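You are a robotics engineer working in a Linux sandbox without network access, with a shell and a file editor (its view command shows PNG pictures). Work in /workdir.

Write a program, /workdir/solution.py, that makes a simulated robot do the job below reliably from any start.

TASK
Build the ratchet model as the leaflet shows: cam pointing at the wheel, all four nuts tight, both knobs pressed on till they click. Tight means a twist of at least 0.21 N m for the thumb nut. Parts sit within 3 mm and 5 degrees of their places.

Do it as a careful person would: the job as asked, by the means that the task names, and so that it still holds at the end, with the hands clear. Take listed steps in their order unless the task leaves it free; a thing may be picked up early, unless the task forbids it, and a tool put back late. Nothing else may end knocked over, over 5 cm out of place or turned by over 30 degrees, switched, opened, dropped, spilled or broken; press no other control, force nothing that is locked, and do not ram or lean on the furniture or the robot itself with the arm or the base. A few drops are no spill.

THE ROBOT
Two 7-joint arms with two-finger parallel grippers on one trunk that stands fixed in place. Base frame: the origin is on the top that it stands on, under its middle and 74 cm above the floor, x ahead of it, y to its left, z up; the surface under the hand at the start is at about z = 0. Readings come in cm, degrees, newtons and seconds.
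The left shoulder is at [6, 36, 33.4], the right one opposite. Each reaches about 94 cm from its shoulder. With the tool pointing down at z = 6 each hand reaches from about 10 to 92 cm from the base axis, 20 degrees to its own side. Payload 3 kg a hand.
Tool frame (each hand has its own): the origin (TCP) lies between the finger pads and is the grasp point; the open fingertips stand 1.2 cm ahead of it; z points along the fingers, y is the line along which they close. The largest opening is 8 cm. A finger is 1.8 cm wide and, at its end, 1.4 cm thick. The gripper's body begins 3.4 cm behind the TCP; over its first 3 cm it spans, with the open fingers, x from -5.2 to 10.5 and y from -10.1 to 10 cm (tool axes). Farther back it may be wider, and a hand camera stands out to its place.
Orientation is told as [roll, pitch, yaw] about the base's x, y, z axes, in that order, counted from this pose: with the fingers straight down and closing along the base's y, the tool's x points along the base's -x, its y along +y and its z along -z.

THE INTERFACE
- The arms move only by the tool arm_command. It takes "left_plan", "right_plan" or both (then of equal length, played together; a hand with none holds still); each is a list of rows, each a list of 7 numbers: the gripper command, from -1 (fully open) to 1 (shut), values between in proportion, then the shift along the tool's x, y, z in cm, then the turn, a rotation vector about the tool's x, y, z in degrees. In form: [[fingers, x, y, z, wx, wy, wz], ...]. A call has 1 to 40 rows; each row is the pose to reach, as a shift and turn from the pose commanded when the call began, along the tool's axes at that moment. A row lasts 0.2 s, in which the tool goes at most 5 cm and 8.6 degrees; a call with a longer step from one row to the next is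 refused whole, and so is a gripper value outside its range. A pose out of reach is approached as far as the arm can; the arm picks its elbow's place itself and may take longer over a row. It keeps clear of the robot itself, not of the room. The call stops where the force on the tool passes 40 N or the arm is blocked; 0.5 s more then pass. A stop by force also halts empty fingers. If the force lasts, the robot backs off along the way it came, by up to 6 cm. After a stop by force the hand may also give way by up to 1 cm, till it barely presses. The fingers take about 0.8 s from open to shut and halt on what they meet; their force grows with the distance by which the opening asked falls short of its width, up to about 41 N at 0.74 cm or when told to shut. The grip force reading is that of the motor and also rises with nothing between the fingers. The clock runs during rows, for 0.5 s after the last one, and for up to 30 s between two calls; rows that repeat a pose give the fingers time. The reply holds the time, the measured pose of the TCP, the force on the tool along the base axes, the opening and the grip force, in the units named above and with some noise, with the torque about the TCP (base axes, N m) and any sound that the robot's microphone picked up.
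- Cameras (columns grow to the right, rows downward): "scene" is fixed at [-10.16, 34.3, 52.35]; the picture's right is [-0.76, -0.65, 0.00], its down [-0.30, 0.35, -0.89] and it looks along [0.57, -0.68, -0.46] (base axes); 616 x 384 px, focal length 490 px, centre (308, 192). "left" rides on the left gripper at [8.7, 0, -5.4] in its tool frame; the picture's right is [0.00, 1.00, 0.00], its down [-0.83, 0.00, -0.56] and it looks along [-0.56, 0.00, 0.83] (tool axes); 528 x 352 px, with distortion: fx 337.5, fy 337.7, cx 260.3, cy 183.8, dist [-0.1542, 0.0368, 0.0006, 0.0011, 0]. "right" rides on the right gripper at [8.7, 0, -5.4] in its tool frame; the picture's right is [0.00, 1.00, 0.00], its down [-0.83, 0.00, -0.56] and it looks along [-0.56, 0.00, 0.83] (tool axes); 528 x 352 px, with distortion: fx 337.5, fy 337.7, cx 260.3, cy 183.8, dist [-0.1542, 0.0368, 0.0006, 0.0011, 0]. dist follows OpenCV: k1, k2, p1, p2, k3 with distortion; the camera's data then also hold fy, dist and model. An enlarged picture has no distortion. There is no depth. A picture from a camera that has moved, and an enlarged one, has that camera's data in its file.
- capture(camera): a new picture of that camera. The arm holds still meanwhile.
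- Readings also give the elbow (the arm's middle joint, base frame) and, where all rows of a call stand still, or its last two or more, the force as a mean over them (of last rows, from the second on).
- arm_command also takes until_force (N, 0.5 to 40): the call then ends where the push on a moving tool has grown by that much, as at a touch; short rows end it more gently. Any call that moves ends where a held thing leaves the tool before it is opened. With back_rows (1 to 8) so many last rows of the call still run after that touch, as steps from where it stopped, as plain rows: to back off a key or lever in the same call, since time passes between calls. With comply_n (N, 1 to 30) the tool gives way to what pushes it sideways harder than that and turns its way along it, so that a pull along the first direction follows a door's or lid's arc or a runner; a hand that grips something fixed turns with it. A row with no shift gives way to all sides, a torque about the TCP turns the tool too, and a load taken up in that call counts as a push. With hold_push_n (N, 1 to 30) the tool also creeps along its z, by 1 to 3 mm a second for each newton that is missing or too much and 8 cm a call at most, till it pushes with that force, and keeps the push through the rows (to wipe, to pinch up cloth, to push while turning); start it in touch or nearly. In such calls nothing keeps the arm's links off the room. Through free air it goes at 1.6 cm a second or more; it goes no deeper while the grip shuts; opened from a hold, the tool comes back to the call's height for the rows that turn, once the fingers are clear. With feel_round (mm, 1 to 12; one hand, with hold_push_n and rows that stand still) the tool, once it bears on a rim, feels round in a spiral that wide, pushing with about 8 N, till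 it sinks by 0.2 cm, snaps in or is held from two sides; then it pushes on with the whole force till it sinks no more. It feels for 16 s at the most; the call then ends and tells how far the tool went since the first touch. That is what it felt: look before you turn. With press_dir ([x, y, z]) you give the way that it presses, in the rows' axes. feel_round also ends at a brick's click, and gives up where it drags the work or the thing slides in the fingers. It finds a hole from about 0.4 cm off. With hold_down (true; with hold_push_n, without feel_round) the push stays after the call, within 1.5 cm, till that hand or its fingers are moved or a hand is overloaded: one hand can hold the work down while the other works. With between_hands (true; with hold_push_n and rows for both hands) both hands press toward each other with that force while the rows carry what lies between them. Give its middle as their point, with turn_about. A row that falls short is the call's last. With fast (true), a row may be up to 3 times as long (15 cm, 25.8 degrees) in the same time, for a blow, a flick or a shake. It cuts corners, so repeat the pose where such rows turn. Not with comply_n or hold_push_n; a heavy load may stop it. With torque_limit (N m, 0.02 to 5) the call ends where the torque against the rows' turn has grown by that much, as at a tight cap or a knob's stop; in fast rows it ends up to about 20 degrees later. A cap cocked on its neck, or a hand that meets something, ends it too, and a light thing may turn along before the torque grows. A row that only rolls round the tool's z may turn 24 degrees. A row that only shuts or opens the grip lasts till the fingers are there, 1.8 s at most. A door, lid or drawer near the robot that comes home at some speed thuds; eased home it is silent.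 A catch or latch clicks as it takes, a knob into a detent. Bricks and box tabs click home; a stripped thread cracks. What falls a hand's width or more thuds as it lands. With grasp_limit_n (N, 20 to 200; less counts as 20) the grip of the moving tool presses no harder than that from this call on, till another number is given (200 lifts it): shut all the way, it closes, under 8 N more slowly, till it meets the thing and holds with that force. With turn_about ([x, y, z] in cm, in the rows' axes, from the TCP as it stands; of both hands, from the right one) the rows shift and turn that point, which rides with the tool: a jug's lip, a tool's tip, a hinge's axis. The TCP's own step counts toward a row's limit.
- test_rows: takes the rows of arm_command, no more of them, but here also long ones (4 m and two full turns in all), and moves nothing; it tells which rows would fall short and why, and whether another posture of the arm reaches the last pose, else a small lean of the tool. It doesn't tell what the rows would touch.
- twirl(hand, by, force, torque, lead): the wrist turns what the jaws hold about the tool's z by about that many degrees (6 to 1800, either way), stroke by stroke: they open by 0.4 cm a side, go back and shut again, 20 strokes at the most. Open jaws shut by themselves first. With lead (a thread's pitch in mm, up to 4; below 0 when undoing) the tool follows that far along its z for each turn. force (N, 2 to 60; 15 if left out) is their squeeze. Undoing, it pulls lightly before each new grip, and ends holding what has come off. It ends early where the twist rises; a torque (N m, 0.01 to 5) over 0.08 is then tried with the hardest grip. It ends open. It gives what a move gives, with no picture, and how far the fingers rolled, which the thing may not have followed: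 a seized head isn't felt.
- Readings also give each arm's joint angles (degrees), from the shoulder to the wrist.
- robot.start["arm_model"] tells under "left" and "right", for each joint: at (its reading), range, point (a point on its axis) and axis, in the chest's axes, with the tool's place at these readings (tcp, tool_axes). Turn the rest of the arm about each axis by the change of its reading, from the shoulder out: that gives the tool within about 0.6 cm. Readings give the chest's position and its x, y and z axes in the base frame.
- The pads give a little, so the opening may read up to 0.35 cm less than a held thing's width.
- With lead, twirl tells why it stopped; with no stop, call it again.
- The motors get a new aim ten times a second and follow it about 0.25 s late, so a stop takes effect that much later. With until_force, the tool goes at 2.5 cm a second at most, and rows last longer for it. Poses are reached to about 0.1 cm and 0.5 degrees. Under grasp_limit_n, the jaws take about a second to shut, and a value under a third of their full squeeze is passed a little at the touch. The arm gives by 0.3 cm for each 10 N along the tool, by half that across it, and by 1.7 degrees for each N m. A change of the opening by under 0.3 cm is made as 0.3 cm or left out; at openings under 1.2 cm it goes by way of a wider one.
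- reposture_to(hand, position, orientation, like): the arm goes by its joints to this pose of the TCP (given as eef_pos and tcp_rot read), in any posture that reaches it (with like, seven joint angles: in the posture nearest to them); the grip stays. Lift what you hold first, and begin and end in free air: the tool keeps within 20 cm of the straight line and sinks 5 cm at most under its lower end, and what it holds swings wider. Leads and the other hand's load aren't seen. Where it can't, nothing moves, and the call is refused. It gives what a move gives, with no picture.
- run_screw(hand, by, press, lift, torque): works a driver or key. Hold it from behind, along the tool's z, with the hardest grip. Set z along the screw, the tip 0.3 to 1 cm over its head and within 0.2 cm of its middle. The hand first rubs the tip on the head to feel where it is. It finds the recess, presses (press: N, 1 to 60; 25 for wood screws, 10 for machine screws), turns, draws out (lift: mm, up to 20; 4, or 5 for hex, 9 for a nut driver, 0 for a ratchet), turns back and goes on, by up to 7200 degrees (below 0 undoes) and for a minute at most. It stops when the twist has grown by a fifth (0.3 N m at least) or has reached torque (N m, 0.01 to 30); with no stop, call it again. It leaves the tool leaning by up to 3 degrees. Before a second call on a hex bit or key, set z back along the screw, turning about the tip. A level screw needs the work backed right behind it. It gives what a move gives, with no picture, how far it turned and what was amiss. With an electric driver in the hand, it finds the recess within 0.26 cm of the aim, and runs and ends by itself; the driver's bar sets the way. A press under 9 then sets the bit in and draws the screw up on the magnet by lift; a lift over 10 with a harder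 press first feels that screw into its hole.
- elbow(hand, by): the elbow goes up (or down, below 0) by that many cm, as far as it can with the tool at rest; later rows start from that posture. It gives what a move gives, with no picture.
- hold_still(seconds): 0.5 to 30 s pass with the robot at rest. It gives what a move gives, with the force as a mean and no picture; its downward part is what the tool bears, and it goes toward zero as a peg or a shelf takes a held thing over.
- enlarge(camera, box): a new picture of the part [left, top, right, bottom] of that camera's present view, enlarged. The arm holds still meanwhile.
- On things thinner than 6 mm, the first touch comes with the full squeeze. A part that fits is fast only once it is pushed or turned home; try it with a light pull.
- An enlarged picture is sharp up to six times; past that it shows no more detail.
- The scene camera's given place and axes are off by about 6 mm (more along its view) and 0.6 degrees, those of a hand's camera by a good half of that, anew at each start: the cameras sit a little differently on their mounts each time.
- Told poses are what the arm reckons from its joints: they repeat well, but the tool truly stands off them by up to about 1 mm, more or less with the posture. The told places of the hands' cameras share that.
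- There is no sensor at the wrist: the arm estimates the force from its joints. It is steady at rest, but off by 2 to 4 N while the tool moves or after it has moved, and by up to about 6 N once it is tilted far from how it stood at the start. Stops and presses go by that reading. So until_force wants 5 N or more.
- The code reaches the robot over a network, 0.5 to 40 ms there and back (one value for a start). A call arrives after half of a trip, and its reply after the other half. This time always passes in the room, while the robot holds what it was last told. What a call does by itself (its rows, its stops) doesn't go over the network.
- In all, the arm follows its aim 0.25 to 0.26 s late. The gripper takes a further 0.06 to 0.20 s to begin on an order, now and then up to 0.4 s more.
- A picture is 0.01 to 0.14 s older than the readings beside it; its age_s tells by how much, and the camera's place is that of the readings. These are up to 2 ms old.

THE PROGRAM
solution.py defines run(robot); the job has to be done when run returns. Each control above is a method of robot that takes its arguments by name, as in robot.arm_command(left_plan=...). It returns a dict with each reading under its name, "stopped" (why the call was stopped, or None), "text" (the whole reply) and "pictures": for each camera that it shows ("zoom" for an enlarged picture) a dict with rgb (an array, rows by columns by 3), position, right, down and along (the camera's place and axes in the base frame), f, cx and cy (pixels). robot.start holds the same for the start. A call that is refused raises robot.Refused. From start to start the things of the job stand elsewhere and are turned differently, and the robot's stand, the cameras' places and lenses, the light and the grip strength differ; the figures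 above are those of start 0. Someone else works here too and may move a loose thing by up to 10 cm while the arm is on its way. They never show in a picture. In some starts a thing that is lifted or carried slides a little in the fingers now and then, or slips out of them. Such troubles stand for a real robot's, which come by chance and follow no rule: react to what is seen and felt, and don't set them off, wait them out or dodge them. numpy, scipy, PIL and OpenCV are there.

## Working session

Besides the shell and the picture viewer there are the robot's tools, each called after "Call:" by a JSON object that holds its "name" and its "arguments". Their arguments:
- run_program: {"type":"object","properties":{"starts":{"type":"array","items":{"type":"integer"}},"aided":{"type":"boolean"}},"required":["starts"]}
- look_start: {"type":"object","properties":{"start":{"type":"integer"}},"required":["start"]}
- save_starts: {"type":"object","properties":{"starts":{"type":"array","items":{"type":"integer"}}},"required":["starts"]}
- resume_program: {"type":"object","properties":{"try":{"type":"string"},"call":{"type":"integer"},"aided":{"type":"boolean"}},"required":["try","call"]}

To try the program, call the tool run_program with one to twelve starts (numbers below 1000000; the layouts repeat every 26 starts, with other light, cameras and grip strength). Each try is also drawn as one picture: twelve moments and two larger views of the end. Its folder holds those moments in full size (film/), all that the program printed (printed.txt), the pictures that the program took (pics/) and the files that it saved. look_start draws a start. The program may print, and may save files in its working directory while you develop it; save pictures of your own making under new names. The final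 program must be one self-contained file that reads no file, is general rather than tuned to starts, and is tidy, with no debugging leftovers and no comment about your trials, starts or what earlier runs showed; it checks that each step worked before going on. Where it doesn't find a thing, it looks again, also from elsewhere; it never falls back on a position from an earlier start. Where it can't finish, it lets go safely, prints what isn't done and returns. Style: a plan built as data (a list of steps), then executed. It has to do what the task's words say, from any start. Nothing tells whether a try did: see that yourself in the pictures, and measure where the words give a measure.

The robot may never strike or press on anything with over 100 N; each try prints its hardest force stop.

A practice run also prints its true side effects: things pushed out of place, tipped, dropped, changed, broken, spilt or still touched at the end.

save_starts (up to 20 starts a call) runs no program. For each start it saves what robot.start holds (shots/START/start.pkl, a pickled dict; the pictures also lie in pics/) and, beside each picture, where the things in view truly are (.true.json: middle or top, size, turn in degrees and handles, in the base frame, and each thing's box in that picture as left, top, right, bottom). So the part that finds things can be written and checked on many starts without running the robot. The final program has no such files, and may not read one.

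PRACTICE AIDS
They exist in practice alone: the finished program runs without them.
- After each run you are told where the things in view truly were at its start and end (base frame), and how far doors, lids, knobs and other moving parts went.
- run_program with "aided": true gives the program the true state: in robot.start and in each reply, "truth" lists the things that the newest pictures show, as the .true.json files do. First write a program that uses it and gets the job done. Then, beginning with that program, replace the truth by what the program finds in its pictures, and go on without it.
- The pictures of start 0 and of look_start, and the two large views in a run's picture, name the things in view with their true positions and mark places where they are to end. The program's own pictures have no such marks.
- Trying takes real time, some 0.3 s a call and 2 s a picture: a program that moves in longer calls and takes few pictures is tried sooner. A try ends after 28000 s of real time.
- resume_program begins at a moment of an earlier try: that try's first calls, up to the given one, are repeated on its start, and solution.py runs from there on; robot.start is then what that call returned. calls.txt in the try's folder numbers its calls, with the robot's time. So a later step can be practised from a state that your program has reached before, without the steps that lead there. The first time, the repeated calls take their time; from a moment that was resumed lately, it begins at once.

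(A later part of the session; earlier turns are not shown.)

```bash
cd /workdir; sed -n 1,330p src/9_job.py
```

```text
# ---------------------------------------------------------------- the work

IN_HAND = (0.15, 0.02, 0.05, 0, 0, 2)    # with y along the closing line and z up
SLID_IN_HAND = (0.3, 0.02, 0.3, 0.5, 4, 1.5)
ON_SEAT = (0.05, 0.05, 0.5, 0, 0, 10)
HAUL_LIFT = 0.8    # the base slides evenly only while the corner that is drawn is eased off the table
THREAD_LEAD = 0.125 / 360    # cm for each degree
OVERTURN = 120    # how far a nut is turned past the end of its thread before it is tried
TEST_ROLL, TIGHT_TWIST = 60, 0.1    # degrees; N m that the arm still reads on average once the fingers have slid
TRIES = 8


@dataclass
class Place:
    """Where a part belongs on the base."""
    kind: Kind
    seat: np.ndarray    # its pose when it is home
    entry: float        # height of the top of what it goes onto
    rest: float = 0.0   # how high over its seat it stays until it is screwed or pressed home
    beside: tuple = ()  # the places of the parts that could swing into its way


class Builder:
    """Carries out the steps of the plan."""

    def __init__(self, robot):
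        self.room = Room()
        self.scene = Scene(self.room)
        self.arms = [Arm(robot, side, self.room) for side in ("right", "left")]
        self.arms[0].other, self.arms[1].other = self.arms[::-1]
        for arm in self.arms:
            arm.camera = Camera(arm)
        self.arm = self.arms[0]    # the one at work
        self.origin = None         # where its load was taken up
        self.target = np.eye(4)    # the pose that it last set out for
        self.strayed = set()       # the kinds of which a part has been missed at its place

    @property
    def base(self):
        return self.scene.things(BASE)[0]

    def seated(self, place):
        """The part that has been put in a place, if any."""
        return next((thing for thing in self.scene.things(place.kind)
                     if thing.seat is not None and apart(thing.seat, place.seat) < 1), None)

    # ------------------------------------------------------------ looking

    def clear_up(self):
        """Take both hands from wherever they start to their resting places, high over the table."""
        balls = np.vstack([arm.chain.balls(arm.joints) for arm in self.arms])
        radii = np.tile(BALLS[:, 3], 2) + 2
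        near_walls = [(np.array([0.0, 1.0]), -52.0), (np.array([-1.0, 0.0]), -72.0)]
        self.room.walls = [(normal, min(offset, (balls[:, :2] @ normal - radii).min())) for normal, offset in near_walls]
        for arm in self.arms[::-1]:
            if arm.tool[2, 3] < TALLEST + 6:
                arm.move(raised(arm.tool, TALLEST + 6 - arm.tool[2, 3]), until_force=15)
            arm.travel(arm.rest)
        self.room.walls = near_walls

    def survey(self):
        """Find the wall, the fixed things and the parts, and measure the right hand's camera on the base."""
        scene, camera = self.scene, self.arm.camera
        if not scene.stations:
            self.clear_up()
        self.room.things, scene.sightings = [], []
        for eye, target in (((34, -36, 52), (36, -46, 0)), ((38, -32, 56), (38, -54, 0)), ((30, -26, 50), (32, -40, 0))):
            views = scene.look_from(camera, eye, target)
            if wall := side_wall(*table_masks(views)[:2]):
                break
        else:
            raise Trouble("the table's edge was not found")
        self.room.walls[0], scene.stations = wall, [views]
        scene.scan(camera, views)
        for x, y, target_x, target_y in STATIONS:
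            with suppress(Trouble):
                scene.stations.append(scene.look_from(camera, (x, wall[1] + y, 48), (target_x, wall[1] + target_y, 0)))
                scene.scan(camera, scene.stations[-1])
        scene.chart()
        scene.search(camera, self.arm.tool[:3, 3], [BASE])
        if not scene.things(BASE):
            raise Trouble("the base was not found")
        scene.calibrate(camera)
        scene.chart()
        if scene.missing():
            scene.search(camera, self.arm.tool[:3, 3])
            scene.chart()

    def use(self, arm):
        """Make an arm the working one."""
        self.room.update([arm.load])
        arm.other.travel(arm.other.rest, tolerance=4)
        self.arm = arm
        if not arm.camera.calibrated:
            self.scene.look_from(arm.camera, (34, -8, 50), (34, -12, 0))
            self.scene.calibrate(arm.camera)

    def close_up(self, thing, margin):
        return self.arm.camera.close(carry(thing.frame, thing.kind.middle), min(thing.kind.reach + margin, 6))

    def measure_base(self, views):
        base, others, slack = self.base, self.scene.others(self.base), (0.5, 0.5, 0.08, 0.1, 0.1, 2)
        match = refine(BASE, base.frame, views, others, slack)
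        if match.support < 0.8:
            match = max(match, locate(BASE, base.frame, views, others, 1.0, slack), key=lambda match: match.support)
        if DEBUG: DEBUG('base', views, BASE, base.frame, [match])
        if match.support < 0.6:
            raise Astray(base)
        self.scene.move_base(match.frame)

    def measure_seated(self, thing, overhead=False):
        """See how a part sits on the base; returns how far it is from its seat."""
        if overhead:
            self.scene.look_over(self.arm.camera, carry(thing.frame, thing.kind.middle), height=26)
        self.measure_base([self.arm.camera.wide()])
        views = [self.close_up(thing, 1.0)] + [self.arm.camera.wide() for _ in range(thing.kind is COVER)]
        others = self.scene.others(thing)
        match = max(refine(thing.kind, thing.frame, views, others, ON_SEAT),
                    locate(thing.kind, thing.frame, views, others, 0.5, ON_SEAT), key=lambda match: match.support)
        if DEBUG: DEBUG('placed', views, thing.kind, thing.frame, [match])
        error = unscrew(inverse(thing.frame) @ match.frame)
        if match.support > 0.45 and match.shown > 0.04 and length(error[:2]) < 0.3:
            return error
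        if overhead:
            raise Astray(thing, "is not in its place")
        return self.measure_seated(thing, overhead=True)

    def check_hold(self):
        """See how the load sits in the fingers."""
        arm, thing = self.arm, self.arm.load
        views, axes = [self.close_up(thing, 0.8)], levelled(arm.tool @ upright(0, 0, 0, 90))[:3, :3] @ turn("z", 90)
        match = locate(thing.kind, thing.frame, views, (), 0.3, IN_HAND, (1, 0, 0, 0, 0, 1), axes)
        if match.support < 0.7:
            slid = locate(thing.kind, thing.frame, views, (), 1.0, SLID_IN_HAND, (1, 0, 1, 0, 1, 0), axes)
            match = slid if slid.support > match.support + 0.3 else match
        if DEBUG: DEBUG('hold', views, thing.kind, thing.frame, [match])
        if match.support > 0.7:
            arm.grip, thing.frame = inverse(arm.tool) @ match.frame, match.frame

    # ------------------------------------------------------------ taking and putting down

    def come_over(self, arm, approach):
        self.use(arm)
        self.target = approach.tool
        arm.travel(approach.hover)
        if not arm.load:
            arm.set_fingers(approach.opening)
        arm.settle()

    def first_approach(self, planner, tools, opening, lift):
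        for arm in self.arms:
            for approach in planner.approaches(arm, tools, [opening], [(0, lift)]):
                return arm, approach
        raise Trouble(f"the {planner.kind.name} is out of reach")

    def descend(self, approach, tool):
        """Go down from over a pose to it, with empty fingers; tells whether the way was free."""
        arm = self.arm
        arm.move(pose(0.75 * approach.lift) @ tool)
        for force in (8, 9):
            if not arm.move(tool, until_force=force)["stopped"] or arm.tool[2, 3] < tool[2, 3] + 0.2:
                return True
        arm.failed.append(approach.tool)
        return False

    def take(self, way):
        arm, thing, approach, kind = way.arm, way.thing, way.take, way.thing.kind
        grip, others = inverse(thing.frame) @ approach.tool, self.scene.others(thing)

        def note(match, least):
            if match.support > least:
                thing.frame = match.frame if kind.closing or thing.toppled else pose(match.frame[:3, 3], thing.frame[:3, :3])
            elif match.shown > 0.3:
                raise Astray(thing)

        self.come_over(arm, approach)
        views = [self.close_up(thing, 1.2)] + [arm.camera.wide() for _ in range(kind is COVER)]
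        match = locate(kind, thing.frame, views, others)
        if match.support < 0.75 and thing.frame[2, 3] < 0.3 and not thing.toppled:
            rival = recognise(kind, views, carry(thing.frame, kind.middle), 2, others)
            match = rival if rival and rival.support > match.support + 0.1 else match
        if DEBUG: DEBUG('hover', views, kind, thing.frame, [match])
        note(match, 0.35)
        change = unscrew(inverse(approach.tool) @ thing.frame @ grip)
        if length(change[:3]) > 1.2 or length(change[3:]) > 12:
            raise Trouble(f"the {kind.name} stands otherwise than was thought")
        if not self.descend(approach, thing.frame @ grip):
            raise Astray(thing)
        if not way.rough:
            views.append(self.close_up(thing, 0.6))
            near = locate(kind, thing.frame, views[-1:], others, 0.3)
            if DEBUG: DEBUG('grasp', views, kind, thing.frame, [near])
            if near.support < 0.3 and locate(kind, thing.frame, views[-1:], others, 1.5).support > 0.6:
                raise Astray(thing)
            start = near.frame if near.support > 0.4 else thing.frame
            note(refine(kind, start, views, others, (0.2, 0.2, 0.1, 0, 0, 2), (0.2, 0.1)), 0.3)
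            arm.move(thing.frame @ grip)
        arm.set_fingers(0)
        if DEBUG: print('   width', arm.width, arm.settle()[arm.side + '_finger_force'])
        if arm.width < 0.7 or not (way.rough or -0.8 < arm.width - kind.width < 0.25):
            raise Astray(thing, "is not between the fingers")
        pinched = thing.centre if way.rough else thing.frame[:3, 3]
        thing.frame = pose(arm.tool[:3, 1] * ((arm.tool[:3, 3] - pinched) @ arm.tool[:3, 1])) @ thing.frame
        arm.load, arm.grip = thing, inverse(arm.tool) @ thing.frame
        self.origin = Approach(arm.tool, arm.joints, approach.hover, approach.lift, approach.opening, 0)
        if arm.shift(approach.lift)["stopped"]:
            raise Trouble(f"the {kind.name} caught on something")

    def set_down(self, approach):
        """Put the load on the table."""
        arm, thing = self.arm, self.arm.load
        self.come_over(arm, approach)
        arm.move(pose(0.15 * approach.lift) @ approach.tool, until_force=10)
        arm.move(raised(approach.tool, 0.6), until_force=10)
        arm.move(raised(approach.tool, -min(0.3, lowest_of_hand(approach.tool) - 0.05)), step=0.3, until_force=7)
        arm.load, thing.frame = None, upright(*thing.frame[:2, 3], 0, yaw_of(thing.frame))
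        arm.set_fingers(min(arm.width + 0.8, max(approach.opening, arm.width + 0.5)))
        arm.move(pose(approach.lift) @ approach.tool)
        self.room.update()
        return thing

    def relay(self, way):
        """Move a thing to a free spot on the table."""
        self.take(way)
        thing = self.set_down(way.put)
        if way.rough:
            self.arm.set_fingers(OPEN)
            self.scene.find_again(self.arm.camera, thing)

    def slide_out(self, thing, arm, approach, shift):
        """Draw a thing out of a corner with one fingertip."""
        self.come_over(arm, approach)
        with suppress(Refusal):
            arm.move(raised(approach.tool, 0.6), until_force=10)
            arm.move(raised(pose(shift) @ approach.tool, 0.6), until_force=10)
            arm.shift((0, 0, -1.1), step=0.15, until_force=6)
        if DEBUG: print('   touch', (arm.tool - pose(shift) @ approach.tool)[:3, 3], arm.force, arm.joints)
        arm.move(raised(approach.tool, arm.tool[2, 3] - approach.tool[2, 3] - 0.2), step=0.4)
        if DEBUG: print('   drawn', (arm.tool - approach.tool)[:3, 3], arm.force, arm.joints)
        arm.rise_to(approach.height)
        self.scene.fallen.add(thing.kind)
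        self.scene.find_again(arm.camera, thing)

    def way_to_free(self, thing):
        """A way to take a loose neighbour of a thing to a distance."""
        neighbours = [other for other in self.scene.others(thing) if other.seat is None and other.kind is not BASE
                      and not other.toppled and apart(other.frame, thing.frame) < 11 + other.kind.extent]
        reserved = length(MAP[..., :2] - thing.centre[:2]) < 14
        return first(way for other in sorted(neighbours, key=lambda other: apart(other.frame, thing.frame))
                     for way in Planner(self.room, other).relays(self.arms, None, LEANS, reserved))

    def fetch(self, place):
        """Take up a part in a hold that will put it in a place, and return that way; a fallen part is seen to first."""
        kind, leans = place.kind, (0,) if place.kind is NUT else LEANS
        for _ in range(10):
            goal = self.base.frame @ place.seat
            if not self.scene.loose(kind):
                self.scene.find(self.arm.camera, kind, goal[:3, 3])
            loose = sorted(self.scene.loose(kind), key=lambda thing: (not thing.toppled, apart(thing.frame, goal)))
            if not loose:
                raise Trouble(f"no {kind.name} was found")
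            planners = [Planner(self.room, thing) for thing in [thing for thing in loose if thing.frame[2, 3] > 0.3] or loose]
            if loose[0].toppled:
                way = first(Planner(self.room, loose[0]).rightings(self.arms))
            elif way := first(way for planner in planners for way in planner.ways(
                    self.arms, planner.thing.frame, [goal], leans, self.base.centre[:2])):
                self.take(way)
                return way
            else:
                way = first(way for planner in planners for way in planner.relays(self.arms, goal, leans))
                if not way and not any(planners[0].stops(self.arms, goal, leans)) and self.make_room(([place.seat[:2, 3]], 26.0)):
                    continue
            if way := way or self.way_to_free(loose[0]):
                self.relay(way)
            elif slide := first(Planner(self.room, loose[0]).slides(self.arms)):
                self.slide_out(loose[0], *slide)
            else:
                break
        raise Trouble(f"no way was found to bring the {kind.name} to its place")

    # ------------------------------------------------------------ building

    def make_room(self, need):
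        """Draw the base away from the robot's body until some places on it can be worked on; tells whether it was moved."""
        for count in range(8):
            if not crowding(self.room, self.arms, [self.base.frame], need)[0]:
                break
            haul = first(hauls(self.room, self.arms, self.base, need))
            if not haul:
                break
            if not haul.blockers:
                self.draw_base(haul)
            for thing in haul.blockers:
                way = first(Planner(self.room, thing).relays(self.arms, None, LEANS, haul.swept))
                if not way:
                    raise Trouble(f"the {thing.kind.name} cannot be moved out of the base's way")
                self.relay(way)
        return count > 0

    def draw_base(self, haul):
        arm, base = haul.arm, self.base
        grip = inverse(base.frame) @ haul.take.tool
        self.come_over(arm, haul.take)
        self.measure_base([arm.camera.wide()])
        if not self.descend(haul.take, base.frame @ grip):
            raise Astray(base, "is in the hand's way")
        arm.set_fingers(0)
        if not 0.5 < arm.width < 1.4:
            raise Astray(base, "is not between the fingers")
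        start, pieces = arm.tool, int(length(haul.shift) / 4) + 1
        arm.shift((0, 0, HAUL_LIFT), step=0.2)
        for _ in range(pieces):
            if arm.shift(haul.shift / pieces, step=0.15)["stopped"] or arm.width < 0.5:
                arm.failed.append(haul.take.tool)
                break
            if DEBUG: print('   drawn', arm.force, arm.width, (arm.tool - start)[:3, 3].round(1))
        else:
            arm.shift((0, 0, -HAUL_LIFT), step=0.2)
        arm.set_fingers(POST_OPENING)
        place = arm.tool[:3, 3] * (1, 1, 0)
        arm.rise_to(haul.take.height)
        distance = round(length(place[:2] - start[:2, 3]))
        spin = yaw_of(drawn_along(base.frame, haul.post, haul.shift / length(haul.shift), distance)[-1])
        guesses = [upright(*place, spin + error) @ pose(-haul.post * (1, 1, 0)) for error in (0, 10, -10, 20, -20)]
        self.scene.move_base(guesses[0])
        self.room.update()
        self.scene.find_base(self.scene.look_over(arm.camera, base.frame[:3, 3]), guesses)
        if DEBUG: print('   base turned', wrapped(yaw_of(base.frame) - spin).round(), 'more than thought')
```

```bash
cd /workdir; sed -n 330,620p src/9_job.py
```

```text
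        if DEBUG: print('   base turned', wrapped(yaw_of(base.frame) - spin).round(), 'more than thought')

    def bring(self, place, approach):
        """Carry the load to just above what it goes onto; returns the seat that it is lined up with."""
        arm, thing = self.arm, self.arm.load
        seat = inverse(self.base.frame) @ approach.tool @ arm.grip
        seat = place.seat if thing.kind.closing else pose(place.seat[:3, 3], turn("z", yaw_of(seat)))

        def go_to(height, **guards):
            return arm.move(raised(self.base.frame @ seat, height - seat[2, 3]) @ inverse(arm.grip), **guards)

        self.come_over(arm, approach)
        self.check_hold()
        views = [arm.camera.wide()]
        self.measure_base(views)
        arm.failed.append(approach.tool)
        go_to(min(thing.frame[2, 3], CARRY_HEIGHT - 1.5))
        go_to(place.entry + 0.7, until_force=10)
        self.check_hold()
        self.measure_base(views + [arm.camera.wide()])
        go_to(place.entry + 0.3, step=0.3)
        return seat

    def lower(self, place, seat):
        """Let the load down its post, feeling for the way in if it comes to stand on the rim."""
        arm, thing = self.arm, self.arm.load
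        goal = raised(self.base.frame @ seat, place.rest)
        rim = place.entry - goal[2, 3]
        for force in (7, 10, 10, 12):
            arm.move(raised(goal, -0.25) @ inverse(arm.grip), step=0.3, until_force=force)
            height = thing.frame[2, 3] - goal[2, 3]
            if DEBUG: print('   down %.2f' % height, arm.force)
            if height < 0.15:
                break
            if force == 10 and height > rim - min(0.5, rim / 2):
                arm.play(np.zeros((3, 6)), hold_push_n=8, feel_round=3, press_dir=(-arm.tool[2, :3]).tolist())
                if thing.frame[2, 3] < goal[2, 3] + height - 0.15:
                    goal = pose((*thing.frame[:2, 3], goal[2, 3]), goal[:3, :3])
        if height > rim - min(0.7, rim / 2):
            raise Trouble(f"the {thing.kind.name} does not go onto its post")
        thing.proud = height

    def put(self, place):
        """Fetch a part, put it on its post, and see that it sits well; if it does not, it counts as loose again."""
        thing = self.seated(place)
        if not thing:
            for neighbour in place.beside:
                self.put(neighbour)
            way = self.fetch(place)
            arm, thing = way.arm, way.thing
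            seat = self.bring(place, way.put)
            thing.proud = np.inf
            with suppress(Slipped):
                self.lower(place, seat)
            arm.load, thing.seat = None, raised(seat, place.rest)
            self.scene.move_base(self.base.frame)
            arm.set_fingers(release_opening(thing.kind))
            arm.rise_to(way.put.height)
            arm.set_fingers(OPEN)
        try:
            error = self.measure_seated(thing)
        except Astray as trouble:
            trouble.thing.seat = None
            self.strayed.add(trouble.thing.kind)
            raise
        if DEBUG: print('   placed', error[[0, 1, 2, 5]].round(2))
        thing.proud = min(thing.proud, error[2])
        if thing.proud > 0.4 or (thing.kind.closing and abs(error[5]) > 3.5):
            thing.frame, thing.seat = thing.frame @ screw(error), None
            raise Trouble(f"the {thing.kind.name} does not sit well")

    def mean_twist(self):
        """The twist against the hand as it rolls on in small steps."""
        readings = []
        for _ in range(TEST_ROLL // 3):
            self.arm.roll(3)
            readings.append(self.arm.twist)
        if DEBUG: print('   twists %.3f' % np.mean(readings), np.round(readings, 2))
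        return np.mean(readings)

    def tighten(self, place):
        """Screw a nut down stroke by stroke, until it holds against the hardest grip and the fingers slide round it."""
        nut = self.seated(place)
        planner = Planner(self.room, nut)
        options = [(option, arm) for arm in self.arms if (option := planner.sweep(arm))]
        if not options:
            raise Trouble("there is no room to turn the nut")
        (_, approach, stroke), arm = min(options, key=lambda pair: pair[0][0] + 25 * self.arms.index(pair[1]))
        grip = inverse(nut.frame) @ approach.tool
        self.come_over(arm, approach)
        self.measure_base([arm.camera.wide()])
        if not self.descend(approach, nut.frame @ grip):
            raise Astray(self.base, "is in the hand's way")
        idle = self.mean_twist()
        arm.roll(-TEST_ROLL)
        to_go = (nut.seat[2, 3] - place.seat[2, 3]) / THREAD_LEAD
        while to_go > -1800:
            arm.move(nut.frame @ grip, step=0.3)
            start = arm.joints[6]
            arm.set_fingers(0)
            if abs(arm.width - NUT.width) > 0.4:
                raise Astray(self.base, "has no nut between the fingers")
            if to_go < -OVERTURN and self.mean_twist() - idle > TIGHT_TWIST:
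                break
            roll = min(stroke - (arm.joints[6] - start), max(to_go + OVERTURN + 20, 180 if to_go < -OVERTURN else 0))
            arm.roll(roll, 0.1 + np.clip(to_go, 0, roll) * THREAD_LEAD, torque_limit=0.8)
            to_go -= max(arm.joints[6] - start, 20)
            nut.seat = pose(place.seat[:3, 3] + (0, 0, max(to_go, 0) * THREAD_LEAD), nut.seat[:3, :3])
            self.scene.move_base(self.base.frame)
            if DEBUG: print('   stroke %.0f/%.0f togo %.0f z %.2f' % (arm.joints[6] - start, stroke, to_go, arm.tool[2, 3]), arm.force, arm.twist)
            arm.set_fingers(approach.opening)
            arm.roll(start - arm.joints[6], -0.1)
        else:
            raise Trouble("the nut does not come tight")
        arm.set_fingers(approach.opening)
        arm.rise_to(approach.height)
        arm.set_fingers(OPEN)
        error = self.measure_seated(nut)
        if DEBUG: print('   nut home', error[[0, 1, 2]].round(2))
        if error[2] > 0.3:
            nut.seat = raised(nut.seat, error[2])
            raise Trouble("the nut is not down on the cover")

    def press(self, place):
        """Press a knob down its shaft with shut fingers until it clicks."""
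        knob = self.seated(place)
        planner, top = Planner(self.room, knob), pose((0, 0, place.kind.height + FINGERTIP), FINGERS_DOWN)
        tools = [frame @ top for frame in turned_round(place.kind, knob.frame)]
        arm, approach = self.first_approach(planner, tools, 0, 3.0)
        grip = inverse(knob.frame) @ approach.tool
        self.come_over(arm, approach)
        self.measure_base([arm.camera.wide()])
        arm.move(raised(knob.frame @ grip, 0.5), until_force=10)
        clicked = False
        for force in (28, 33):
            reply = arm.move(raised(knob.frame @ grip, -1.8), step=0.08, until_force=force)
            clicked = "snap" in reply["text"] or "click" in reply["text"]
            if DEBUG: print('   pressed', clicked, arm.force, (arm.tool - knob.frame @ grip)[:3, 3].round(2))
            arm.move(raised(knob.frame @ grip, 0.5))
            if clicked:
                break
        arm.move(pose(approach.lift) @ knob.frame @ grip)
        if not clicked:
            raise Trouble(f"the {knob.kind.name} did not click")
        knob.seat = pose(place.seat[:3, 3], knob.seat[:3, :3])

    def aim(self, cam_place, knob_place):
        """See that the cam still points at the wheel; if not, turn it back by its knob."""
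        cam, knob = self.seated(cam_place), self.seated(knob_place)
        for _ in range(5):
            self.room.update()
            error = self.measure_seated(cam, overhead=True)[5]
            if DEBUG: print('   cam off by %.1f' % error)
            if abs(error) < 2:
                return
            grip, planner = grip_for(knob.kind, 0, 0), Planner(self.room, knob)
            tools = [frame @ grip for frame in turned_round(knob.kind, knob.frame)]
            arm, approach = self.first_approach(planner, tools, knob.kind.width + 0.8, 4.0)
            grip = inverse(knob.frame) @ approach.tool
            self.come_over(arm, approach)
            self.measure_base([arm.camera.wide()])
            if not self.descend(approach, knob.frame @ grip):
                raise Astray(self.base, "is in the hand's way")
            arm.set_fingers(0)
            arm.roll(error)
            arm.set_fingers(approach.opening)
            arm.shift(approach.lift)
            arm.set_fingers(OPEN)
        raise Trouble("the cam does not point at the wheel")

    def withdraw(self):
        self.back_off()
        self.room.update()
        for arm in (self.arm, self.arm.other):
            arm.travel(arm.rest)

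    # ------------------------------------------------------------ when something goes wrong

    def back_off(self):
        """Let go of what is not carried, rise from the work, and put any load back where it came from."""
        arm = self.arm
        if not arm.load and arm.fingers == 1 and arm.width > 0.3:
            arm.set_fingers(arm.width + 0.7)
        with suppress(Trouble):
            height = arm.load.frame[2, 3] if arm.load else arm.tool[2, 3] - 2
            if height < CARRY_HEIGHT:
                arm.shift((0, 0, CARRY_HEIGHT - height))
        return [self.set_down(self.origin)] if arm.load else []

    def recover(self, trouble):
        """Back off and bring what is known of the table up to date."""
        if isinstance(trouble, Refusal):
            self.arm.failed.append(self.target)
        doubted, scene = self.back_off(), self.scene
        if not self.arm.camera.calibrated:
            self.use(self.arms[0])
        if not self.arm.camera.calibrated:
            return
        thing = getattr(trouble, "thing", None)
        self.arm.set_fingers(OPEN)
        if thing and thing.kind is not BASE and thing.seat is None:
            doubted.append(thing)
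            if thing.kind.falls and (isinstance(trouble, Slipped) or thing.kind in self.strayed):
                scene.fallen.add(thing.kind)
            self.strayed.add(thing.kind)
        else:
            scene.find_base(scene.look_over(self.arm.camera, self.base.frame[:3, 3]))
        for thing in set(doubted):
            scene.find_again(self.arm.camera, thing)

    def attempt(self, step):
        """Carry out a step, with several tries; returns the last trouble if it could not be done."""
        trouble = None
        for arm in self.arms:
            arm.failed = []
        for _ in range(TRIES):
            try:
                if trouble:
                    self.recover(trouble)
                step.action(self, *step.arguments)
                return None
            except (Trouble, ValueError, IndexError, cv2.error) as error:
                print(f"{step.words}: {error}")
                trouble = error
        return trouble


# ---------------------------------------------------------------- the plan

@dataclass
class Step:
    words: str
    action: object
    arguments: tuple = ()


def putting(place, where):
    return Step(f"put the {place.kind.name} {where}", Builder.put, (place,))


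STATIONS = [(32, 42, 34, 40), (34, 70, 36, 70), (22, 55, 14, 55), (26, 18, 18, 14), (52, 15, 56, 11)]
STUD_TOP = FACE + 5.7
PAWLS = (Place(GREEN_PAWL, upright(*PAWL_PINS[0], FACE), FACE + 2.2), Place(RED_PAWL, upright(*PAWL_PINS[1], FACE), FACE + 2.2))
CAM_PLACE = Place(CAM, upright(*CAM_PIN, FACE), FACE + 2.2, beside=PAWLS)
NUTS = [Place(NUT, upright(*stud, 5.88), STUD_TOP, rest=0.74) for stud in STUDS]
KNOBS = [Place(YELLOW_KNOB, upright(*CAM_PIN, 6.1), FACE + 5.8, rest=0.18),
         Place(PURPLE_KNOB, upright(*MAIN_POST, 6.1), FACE + 6.0, rest=0.18)]
PLAN = [
    Step("find the parts", Builder.survey),
    Step("make room for the works", Builder.make_room, (ROOM_FOR_WORKS,)),
    putting(Place(BUSH, upright(*MAIN_POST, FACE), FACE + 2.8), "on the main post"),
    putting(Place(WHEEL, upright(*MAIN_POST, FACE + 1.0), FACE + 2.8), "on the bush"),
    *(putting(place, "on its pin") for place in PAWLS),
    putting(CAM_PLACE, "between the pawls, pointing at the wheel"),
    putting(Place(BLOCK, upright(1.8, 5.2, FACE), FACE + 1.6, beside=PAWLS[:1]), "beside the green pawl"),
    putting(Place(BLOCK, upright(1.8, -5.2, FACE, 180), FACE + 1.6, beside=PAWLS[1:]), "beside the red pawl"),
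    Step("make room for the spacers", Builder.make_room, (ROOM_FOR_SPACERS,)),
    *(putting(Place(SPACER, upright(*stud, FACE), STUD_TOP), f"on stud {n}") for n, stud in enumerate(STUDS, 1)),
    putting(Place(COVER, upright(0, 0, FACE + 3.8), FACE + 6.0), "on the spacers"),
    Step("make room for the nuts", Builder.make_room, (ROOM_FOR_NUTS,)),
    *(step for n, place in enumerate(NUTS, 1)
      for step in (putting(place, f"on stud {n}"), Step(f"tighten nut {n}", Builder.tighten, (place,)))),
    *(step for place in KNOBS
      for step in (putting(place, "on its shaft"), Step(f"press the {place.kind.name} on", Builder.press, (place,)))),
    Step("see that the cam points at the wheel", Builder.aim, (CAM_PLACE, KNOBS[0])),
    Step("take the hands clear", Builder.withdraw),
]


def run(robot):
    builder = Builder(robot)
    for number, step in enumerate(PLAN):
        if builder.attempt(step):
            builder.attempt(PLAN[-1])
            print("Not done: " + "; ".join(step.words for step in PLAN[number:]) + ".")
            return
    print("The ratchet model is built.")
```

```bash
cd /workdir; cat src/7_scene.py
```

```text
# ---------------------------------------------------------------- the survey of the table

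MAP = grid(CORNER, CELL, CELLS, 0)
WORK_WIDTH = 90.0    # the stretch of table, from the side wall on, that is searched


def table_masks(views):
    """From one place: where bare table shows on the map, where something warmer does, and what shows at all."""
    tones, seen = flatten(views, lambda view: view.tones, MAP)
    tones = cv2.GaussianBlur(np.float32(tones), (0, 0), 1.3)
    warm, green = np.moveaxis(tones[..., 1:] - views[0].camera.tint, -1, 0)
    even = seen & (length(np.hypot(*np.gradient(tones, axis=(0, 1))) * (1, 1.5, 1.5)) < 0.04) & (warm < 0.2)
    labels, _ = ndimage.label(cv2.morphologyEx(np.uint8(even), cv2.MORPH_OPEN, np.ones((4, 4))))
    wide_and_grey = (grown(np.uint8(labels == 0), 3.5) == 0) & (np.abs(warm) < 0.05) & (np.abs(green) < 0.04)
    return np.isin(labels, labels[wide_and_grey]), seen & (warm > 0.1), seen


def bulky(mask):
    """The parts of a mask that are wider than any loose part."""
    return cv2.morphologyEx(np.uint8(mask), cv2.MORPH_OPEN, np.ones((int(10 / CELL) + 1,) * 2))


def side_wall(bare, warm):
    """The straight line at which the table gives way to the wall on the robot's right."""
    along, best = np.arange(0, 70, 1.0), (0, None)
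    for yaw in np.arange(-8, 8.1, 0.5):
        normal, run = turn("z", yaw)[:2, 1], turn("z", yaw)[:2, 0]
        offsets = np.arange(-96, -44, CELL)
        line = offsets[:, None, None] * normal + along[:, None] * run

        def band(mask, distances):
            return np.mean([at_cells(mask, line + distance * normal) for distance in distances], 0)
        scores = (band(bare, (1.5, 2.5, 3.5)) * band(warm, (-0.25, -1, -3)) * (1 - band(warm, (0.25, 0.75)))).sum(1)
        best = max(best, (scores.max(), (normal, offsets[scores.argmax()] + 0.3)), key=lambda pair: pair[0])
    return best[1] if best[0] > 12 else None


class Scene:
    """What is known about the table, and the looking that keeps it up to date."""

    def __init__(self, room):
        self.room, self.stations, self.sightings = room, [], []
        self.fallen = set()    # the kinds of which a part has fallen: they cannot be taken to stand upright

    def things(self, kind):
        return [thing for thing in self.room.things if thing.kind is kind]

    def loose(self, kind):
        return [thing for thing in self.things(kind) if thing.seat is None]

    def others(self, thing):
        return [other for other in self.room.things if other is not thing]

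    def look_from(self, camera, eye, target):
        camera.aim(eye, target)
        views = camera.quarters()
        if camera.tint is None:
            tones, seen = flatten(views, lambda view: view.tones, grid((14, -46), 0.5, (70, 90), 0))
            colours = tones[seen][:, 1:]
            camera.tint = np.median(colours, 0)
            for reach in (0.1, 0.05, 0.03):
                camera.tint = np.median(colours[length(colours - camera.tint) < reach], 0)
        return views

    def look_over(self, camera, point, height=40):
        """Pictures of a point and what is round it, from as nearly overhead as the arm allows."""
        towards = np.array([34.0, -20.0]) - point[:2]
        for aside, rise in ((0, 0), (6, 2), (13, 4), (22, 8)):
            try:
                eye = point[:2] + aside * towards / max(length(towards), 1)
                return self.look_from(camera, (*eye, height + rise), (*point[:2], 0))
            except Trouble:
                continue
        raise Trouble("no place to look from")

    def chart(self):
        """Draw the walls and the fixed things into the room from all survey pictures."""
        bare, warm, seen = (np.any(masks, 0) for masks in zip(*map(table_masks, self.stations)))
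        wall = side_wall(bare, warm & ~bare) or self.room.walls[0]
        normal, offset = wall
        ahead = np.array([normal[1], -normal[0]])
        beside, before = MAP[..., :2] @ normal - offset, MAP[..., :2] @ ahead
        depth = max(np.percentile(before[bare & (beside > 1) & (beside < 20)], 99.5), 68)
        self.room.walls = [wall, (-ahead, -depth)]
        free = bare | self.footprints() | (beside < 2) | (before < 14) | (~seen & (before < 40) & (beside < 70))
        fixed = ~free & (grown(bulky(~free), 1.5) > 0)
        fixed = cv2.morphologyEx(np.uint8(fixed & (before < depth)), cv2.MORPH_OPEN, np.ones((15, 15)))
        fronts = np.where(fixed, before, np.inf).min(0)
        edge = np.percentile(np.r_[fronts[(fronts > 45) & (fronts < 60)], 60], 25)
        leaflet = np.abs(ndimage.median_filter(fronts, int(8 / CELL)) - edge) < 1.5    # it stands at the back and leans away
        nearer = np.maximum.accumulate(fixed * (fronts <= 45), axis=0)
        inside = ndimage.distance_transform_edt(nearer) * CELL
        heights = np.maximum(nearer * (3 + 5 * inside), leaflet * (before > edge) * (1 + 2.2 * (before - edge)))
        self.room.fixtures = np.float32(np.minimum(heights, TALLEST))
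        self.room.update()

    def footprints(self):
        mask = np.zeros(CELLS, np.uint8)
        for thing in self.room.things:
            for prism in thing.kind.prisms:
                mask |= outline_mask(thing, prism)[0]
        return grown(mask, 1.5) > 0

    def explained(self, view, point):
        """Whether a point lies, in a view, on a thing that is already known."""
        pixel, margin = view.project(point), 0.5 * view.focal / length(point - view.frame[:3, 3])
        return any(cv2.pointPolygonTest(cv2.convexHull(np.float32(view.project(carry(thing.frame, prism.corners())))),
                                        tuple(map(float, pixel)), True) > -margin
                   for thing in self.room.things for prism in thing.kind.prisms)

    def identify(self, camera, views, kind, frame):
        """Enlarge a likely place and tell which part of that colour stands there."""
        middle = carry(frame, kind.middle)
        views = [camera.close(middle, 7 if kind in (BASE, COVER) else kind.reach + 2.5)] + views * (kind in (BASE, COVER))
        matches = [recognise(rival, views, middle, 2 + length(rival.middle[:2]), self.room.things)
                   for rival in KINDS if rival.colour == kind.colour]
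        best = max(filter(None, matches), key=lambda match: match.score, default=None)
        if DEBUG: DEBUG('identify', views, kind, frame, matches)
        return best if best and best.support > 0.55 and best.shown > 0.55 else None

    def in_area(self, point):
        normal, offset = self.room.walls[0]
        return -6 < point[0] < 72 and -1.5 < point[:2] @ normal - offset < WORK_WIDTH

    def candidates(self, views, blocked, kind):
        fixed = 1 - grown(1 - bulky(blocked & ~self.footprints()), 1.5)
        for _, frame in likely_places(kind, views, views[0].aimed_at(), views[0].frame[2, 3], close=False):
            middle = carry(frame, kind.middle)
            if self.in_area(middle) and (kind is BASE or not at_cells(fixed, middle)) and not self.explained(views[0], middle):
                yield frame

    def scan(self, camera, views):
        """Add the parts that the views show and that are not known yet."""
        bare, _, seen = table_masks(views)
        for kind in (kind for kind in KINDS if not self.sure_of(kind) and kind not in self.fallen):
            for frame in itertools.islice(self.candidates(views, seen & ~bare, kind), kind.count + 2):
                if self.sure_of(kind):
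                    break
                match = self.identify(camera, views, kind, frame)
                if match and match.kind not in self.fallen and not self.explained(views[0], carry(match.frame, match.kind.middle)):
                    thing = Thing(match.kind, match.frame, match.support)
                    self.sightings.append((thing, views[0], views[0].project(carry(thing.frame, thing.kind.middle))))
                    self.room.things.append(thing)
                    for doubtful in sorted(self.things(match.kind), key=lambda thing: -thing.support)[match.kind.count:]:
                        self.room.things.remove(doubtful)

    def sure_of(self, kind):
        return sum(thing.support > 0.7 for thing in self.things(kind)) >= kind.count

    def calibrate(self, camera):
        """Measure the camera's mounting, from pictures of the base while only the wrist turns."""
        arm, base, views = camera.arm, self.things(BASE)[0], []
        sweep = np.linspace(-145, 145, 6)
        for lean, height in itertools.product((0, 15, 30, 45), (17, 21)):
            tools = [upright(*base.frame[:2, 3], 0, yaw) @ pose(axes=turn("y", lean)) @ pose((0, 0, height), FINGERS_DOWN)
                     for yaw in range(0, 360, 30)]
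            joints = np.vstack([arm.chain.postures(tool) for tool in tools])[::5, None].repeat(len(sweep), 1)
            joints[..., 6] = sweep
            gaps = arm.gap(joints).min(1) if len(joints) else np.zeros(0)
            if (gaps > 2).any():
                break
        else:
            raise Trouble("no room to look at the base")
        for posture in joints[np.argmin(arm.awkwardness(joints[:, 0], gaps) + 1000 * (gaps <= 2))]:
            if views:
                arm.spin(posture[6] - arm.joints[6])
            else:
                arm.travel(posture)
            arm.settle()
            views.append(camera.wide())
        standing = upright(*base.frame[:2, 3], 0, yaw_of(base.frame))
        for start in (standing, best_shift(BASE, standing, views, self.others(base), 2.0)):
            match = refine(BASE, start, views, self.others(base), (1, 1, 0, 0.15, 0.15, 5),
                           (1.2, 0.7, 0.4, 0.2, 0.1), mount_slack=(0.4, 0.4, 0.7, 0.4, 0.4, 0.4))
            if DEBUG: DEBUG('calibrate', views, BASE, base.frame, [match])
            if match.support > 0.75:
                break
            camera.mount = np.zeros(6)
        else:
            raise Astray(base)
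        for thing, view, pixel in self.sightings:
            shift = view.on_level(pixel, thing.kind.level) - carry(thing.frame, thing.kind.middle)
            thing.frame = pose(shift) @ thing.frame
        self.move_base(match.frame)
        camera.calibrated, self.sightings = True, []

    def move_base(self, frame):
        """Note a new pose for the base and for all that is built on it."""
        base = self.things(BASE)[0]
        base.frame = levelled(frame)
        for thing in self.room.things:
            if thing.seat is not None:
                thing.frame = base.frame @ thing.seat

    def find_base(self, views, guesses=()):
        """Find the base anew, at one of some guessed poses or by its colour."""
        base = self.things(BASE)[0]
        loose = [thing for thing in self.others(base) if thing.seat is None]
        by_colour = [frame @ upright(0, 0, 0, 180 * (frame[0, :2] @ base.frame[0, :2] < 0))
                     for _, frame in likely_places(BASE, views, base.frame[:3, 3], 14)[:2]]
        match = max((locate(BASE, frame, views, loose, 1.5) for frame in (*guesses, *by_colour, base.frame)),
                    key=lambda match: match.support * (match.shown > 0.25))
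        if DEBUG: DEBUG('findbase', views, BASE, base.frame, [match])
        if match.support < 0.65:
            raise Astray(base)
        self.move_base(match.frame)

    def review(self, camera, point):
        """Look again round a point: forget the loose things that are gone from there, and add what is new."""
        views = self.look_over(camera, point)
        for thing in [thing for thing in self.room.things if thing.seat is None and thing.kind is not BASE]:
            if length(thing.frame[:2, 3] - point[:2]) < 9:
                close = [camera.close(carry(thing.frame, thing.kind.middle), min(thing.kind.reach + 2, 7))]
                match = locate(thing.kind, thing.frame, close, self.others(thing))
                if match.support > 0.55:
                    thing.frame = match.frame
                elif match.shown > 0.7:
                    self.room.things.remove(thing)
        self.scan(camera, views)
        self.room.update()

    def lookouts(self, first):
        """Points from over which the whole table is seen, the nearest to a given one first."""
        normal, offset = self.room.walls[0]
        points = [np.array([x, (offset + beside - x * normal[0]) / normal[1]])
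                  for x in (16, 34, 52) for beside in np.arange(8, WORK_WIDTH, 17)]
        return sorted(points, key=lambda point: length(point - first[:2]))

    def search(self, camera, first, kinds=KINDS):
        """Look all over the table until no part of these kinds is missing."""
        for point in self.lookouts(first):
            if not set(self.missing()) & set(kinds):
                break
            with suppress(Trouble):
                self.scan(camera, self.look_over(camera, point))
                self.room.update()

    def hunt(self, camera, kind, first):
        """Look for a missing part that may lie anyhow: round a point, on the base, then all over the table."""
        leads, tried = [], []
        for point in [first, self.things(BASE)[0].centre] + self.lookouts(first):
            if kind not in self.missing():
                break
            with suppress(Trouble):
                view = stitched(self.look_over(camera, point, height=36))
                leads += [(match.score, view.frame[:3, 3], view.on_level(view.project(carry(match.frame, kind.centre)), 2))
                          for match in glimpses(kind, view, self.room.things) if match.score > 0.6]
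            leads = [lead for lead in leads if self.in_area(lead[2]) and at_cells(self.room.fixtures, lead[2]) < 6]
            for _ in range(3):
                leads = [lead for lead in leads if all(length(lead[2] - place) > 1.5 for place in tried)]
                if leads and kind in self.missing():
                    _, eye, place = max(leads, key=lambda lead: lead[0])
                    tried.append(place)
                    self.inspect(camera, kind, eye, place)

    def inspect(self, camera, kind, eye, point):
        """Look from several sides at a point that was seen from a place; note the part if it lies there."""
        views, radius = [], length(kind.corners - kind.centre).max() + 3
        bearing = np.degrees(np.arctan2(eye[1] - point[1], eye[0] - point[0]))
        for offset, heading in itertools.product(((10, 0, 24), (16, 0, 36)), (0, 120, 240, 60, 180, 300)):
            if len(views) < 3:
                with suppress(Trouble):
                    camera.aim(point + turn("z", bearing + heading) @ offset, point)
                    views.append(camera.close(point, radius))
        if len(views) < 2:
            return
        match = examine(kind, views, eye, point, self.room.things)
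        if DEBUG: DEBUG('inspect', views, kind, pose(point), [match])
        thing = Thing(kind, match.frame, 1.0)
        taken = any(other.clearance(thing.centre) < 0.1 for other in self.room.things if other.kind is not BASE)
        if match.support > 0.55 and match.shown > 0.4 and lowest(thing.frame, kind.corners) > -0.5 and not taken:
            if not thing.toppled:
                height = thing.frame[2, 3]
                thing.frame = upright(*thing.frame[:2, 3], height * (height > 0.25), yaw_of(thing.frame))
            self.room.things.append(thing)
            self.room.update()

    def find(self, camera, kind, point):
        """Look for a missing part from a point outwards."""
        if kind not in self.fallen:
            self.review(camera, point)
        self.hunt(camera, kind, point)

    def find_again(self, camera, thing):
        self.room.things = self.others(thing)
        self.find(camera, thing.kind, thing.centre)

    def missing(self):
        return [kind for kind in KINDS if len(self.things(kind)) < kind.count]
```

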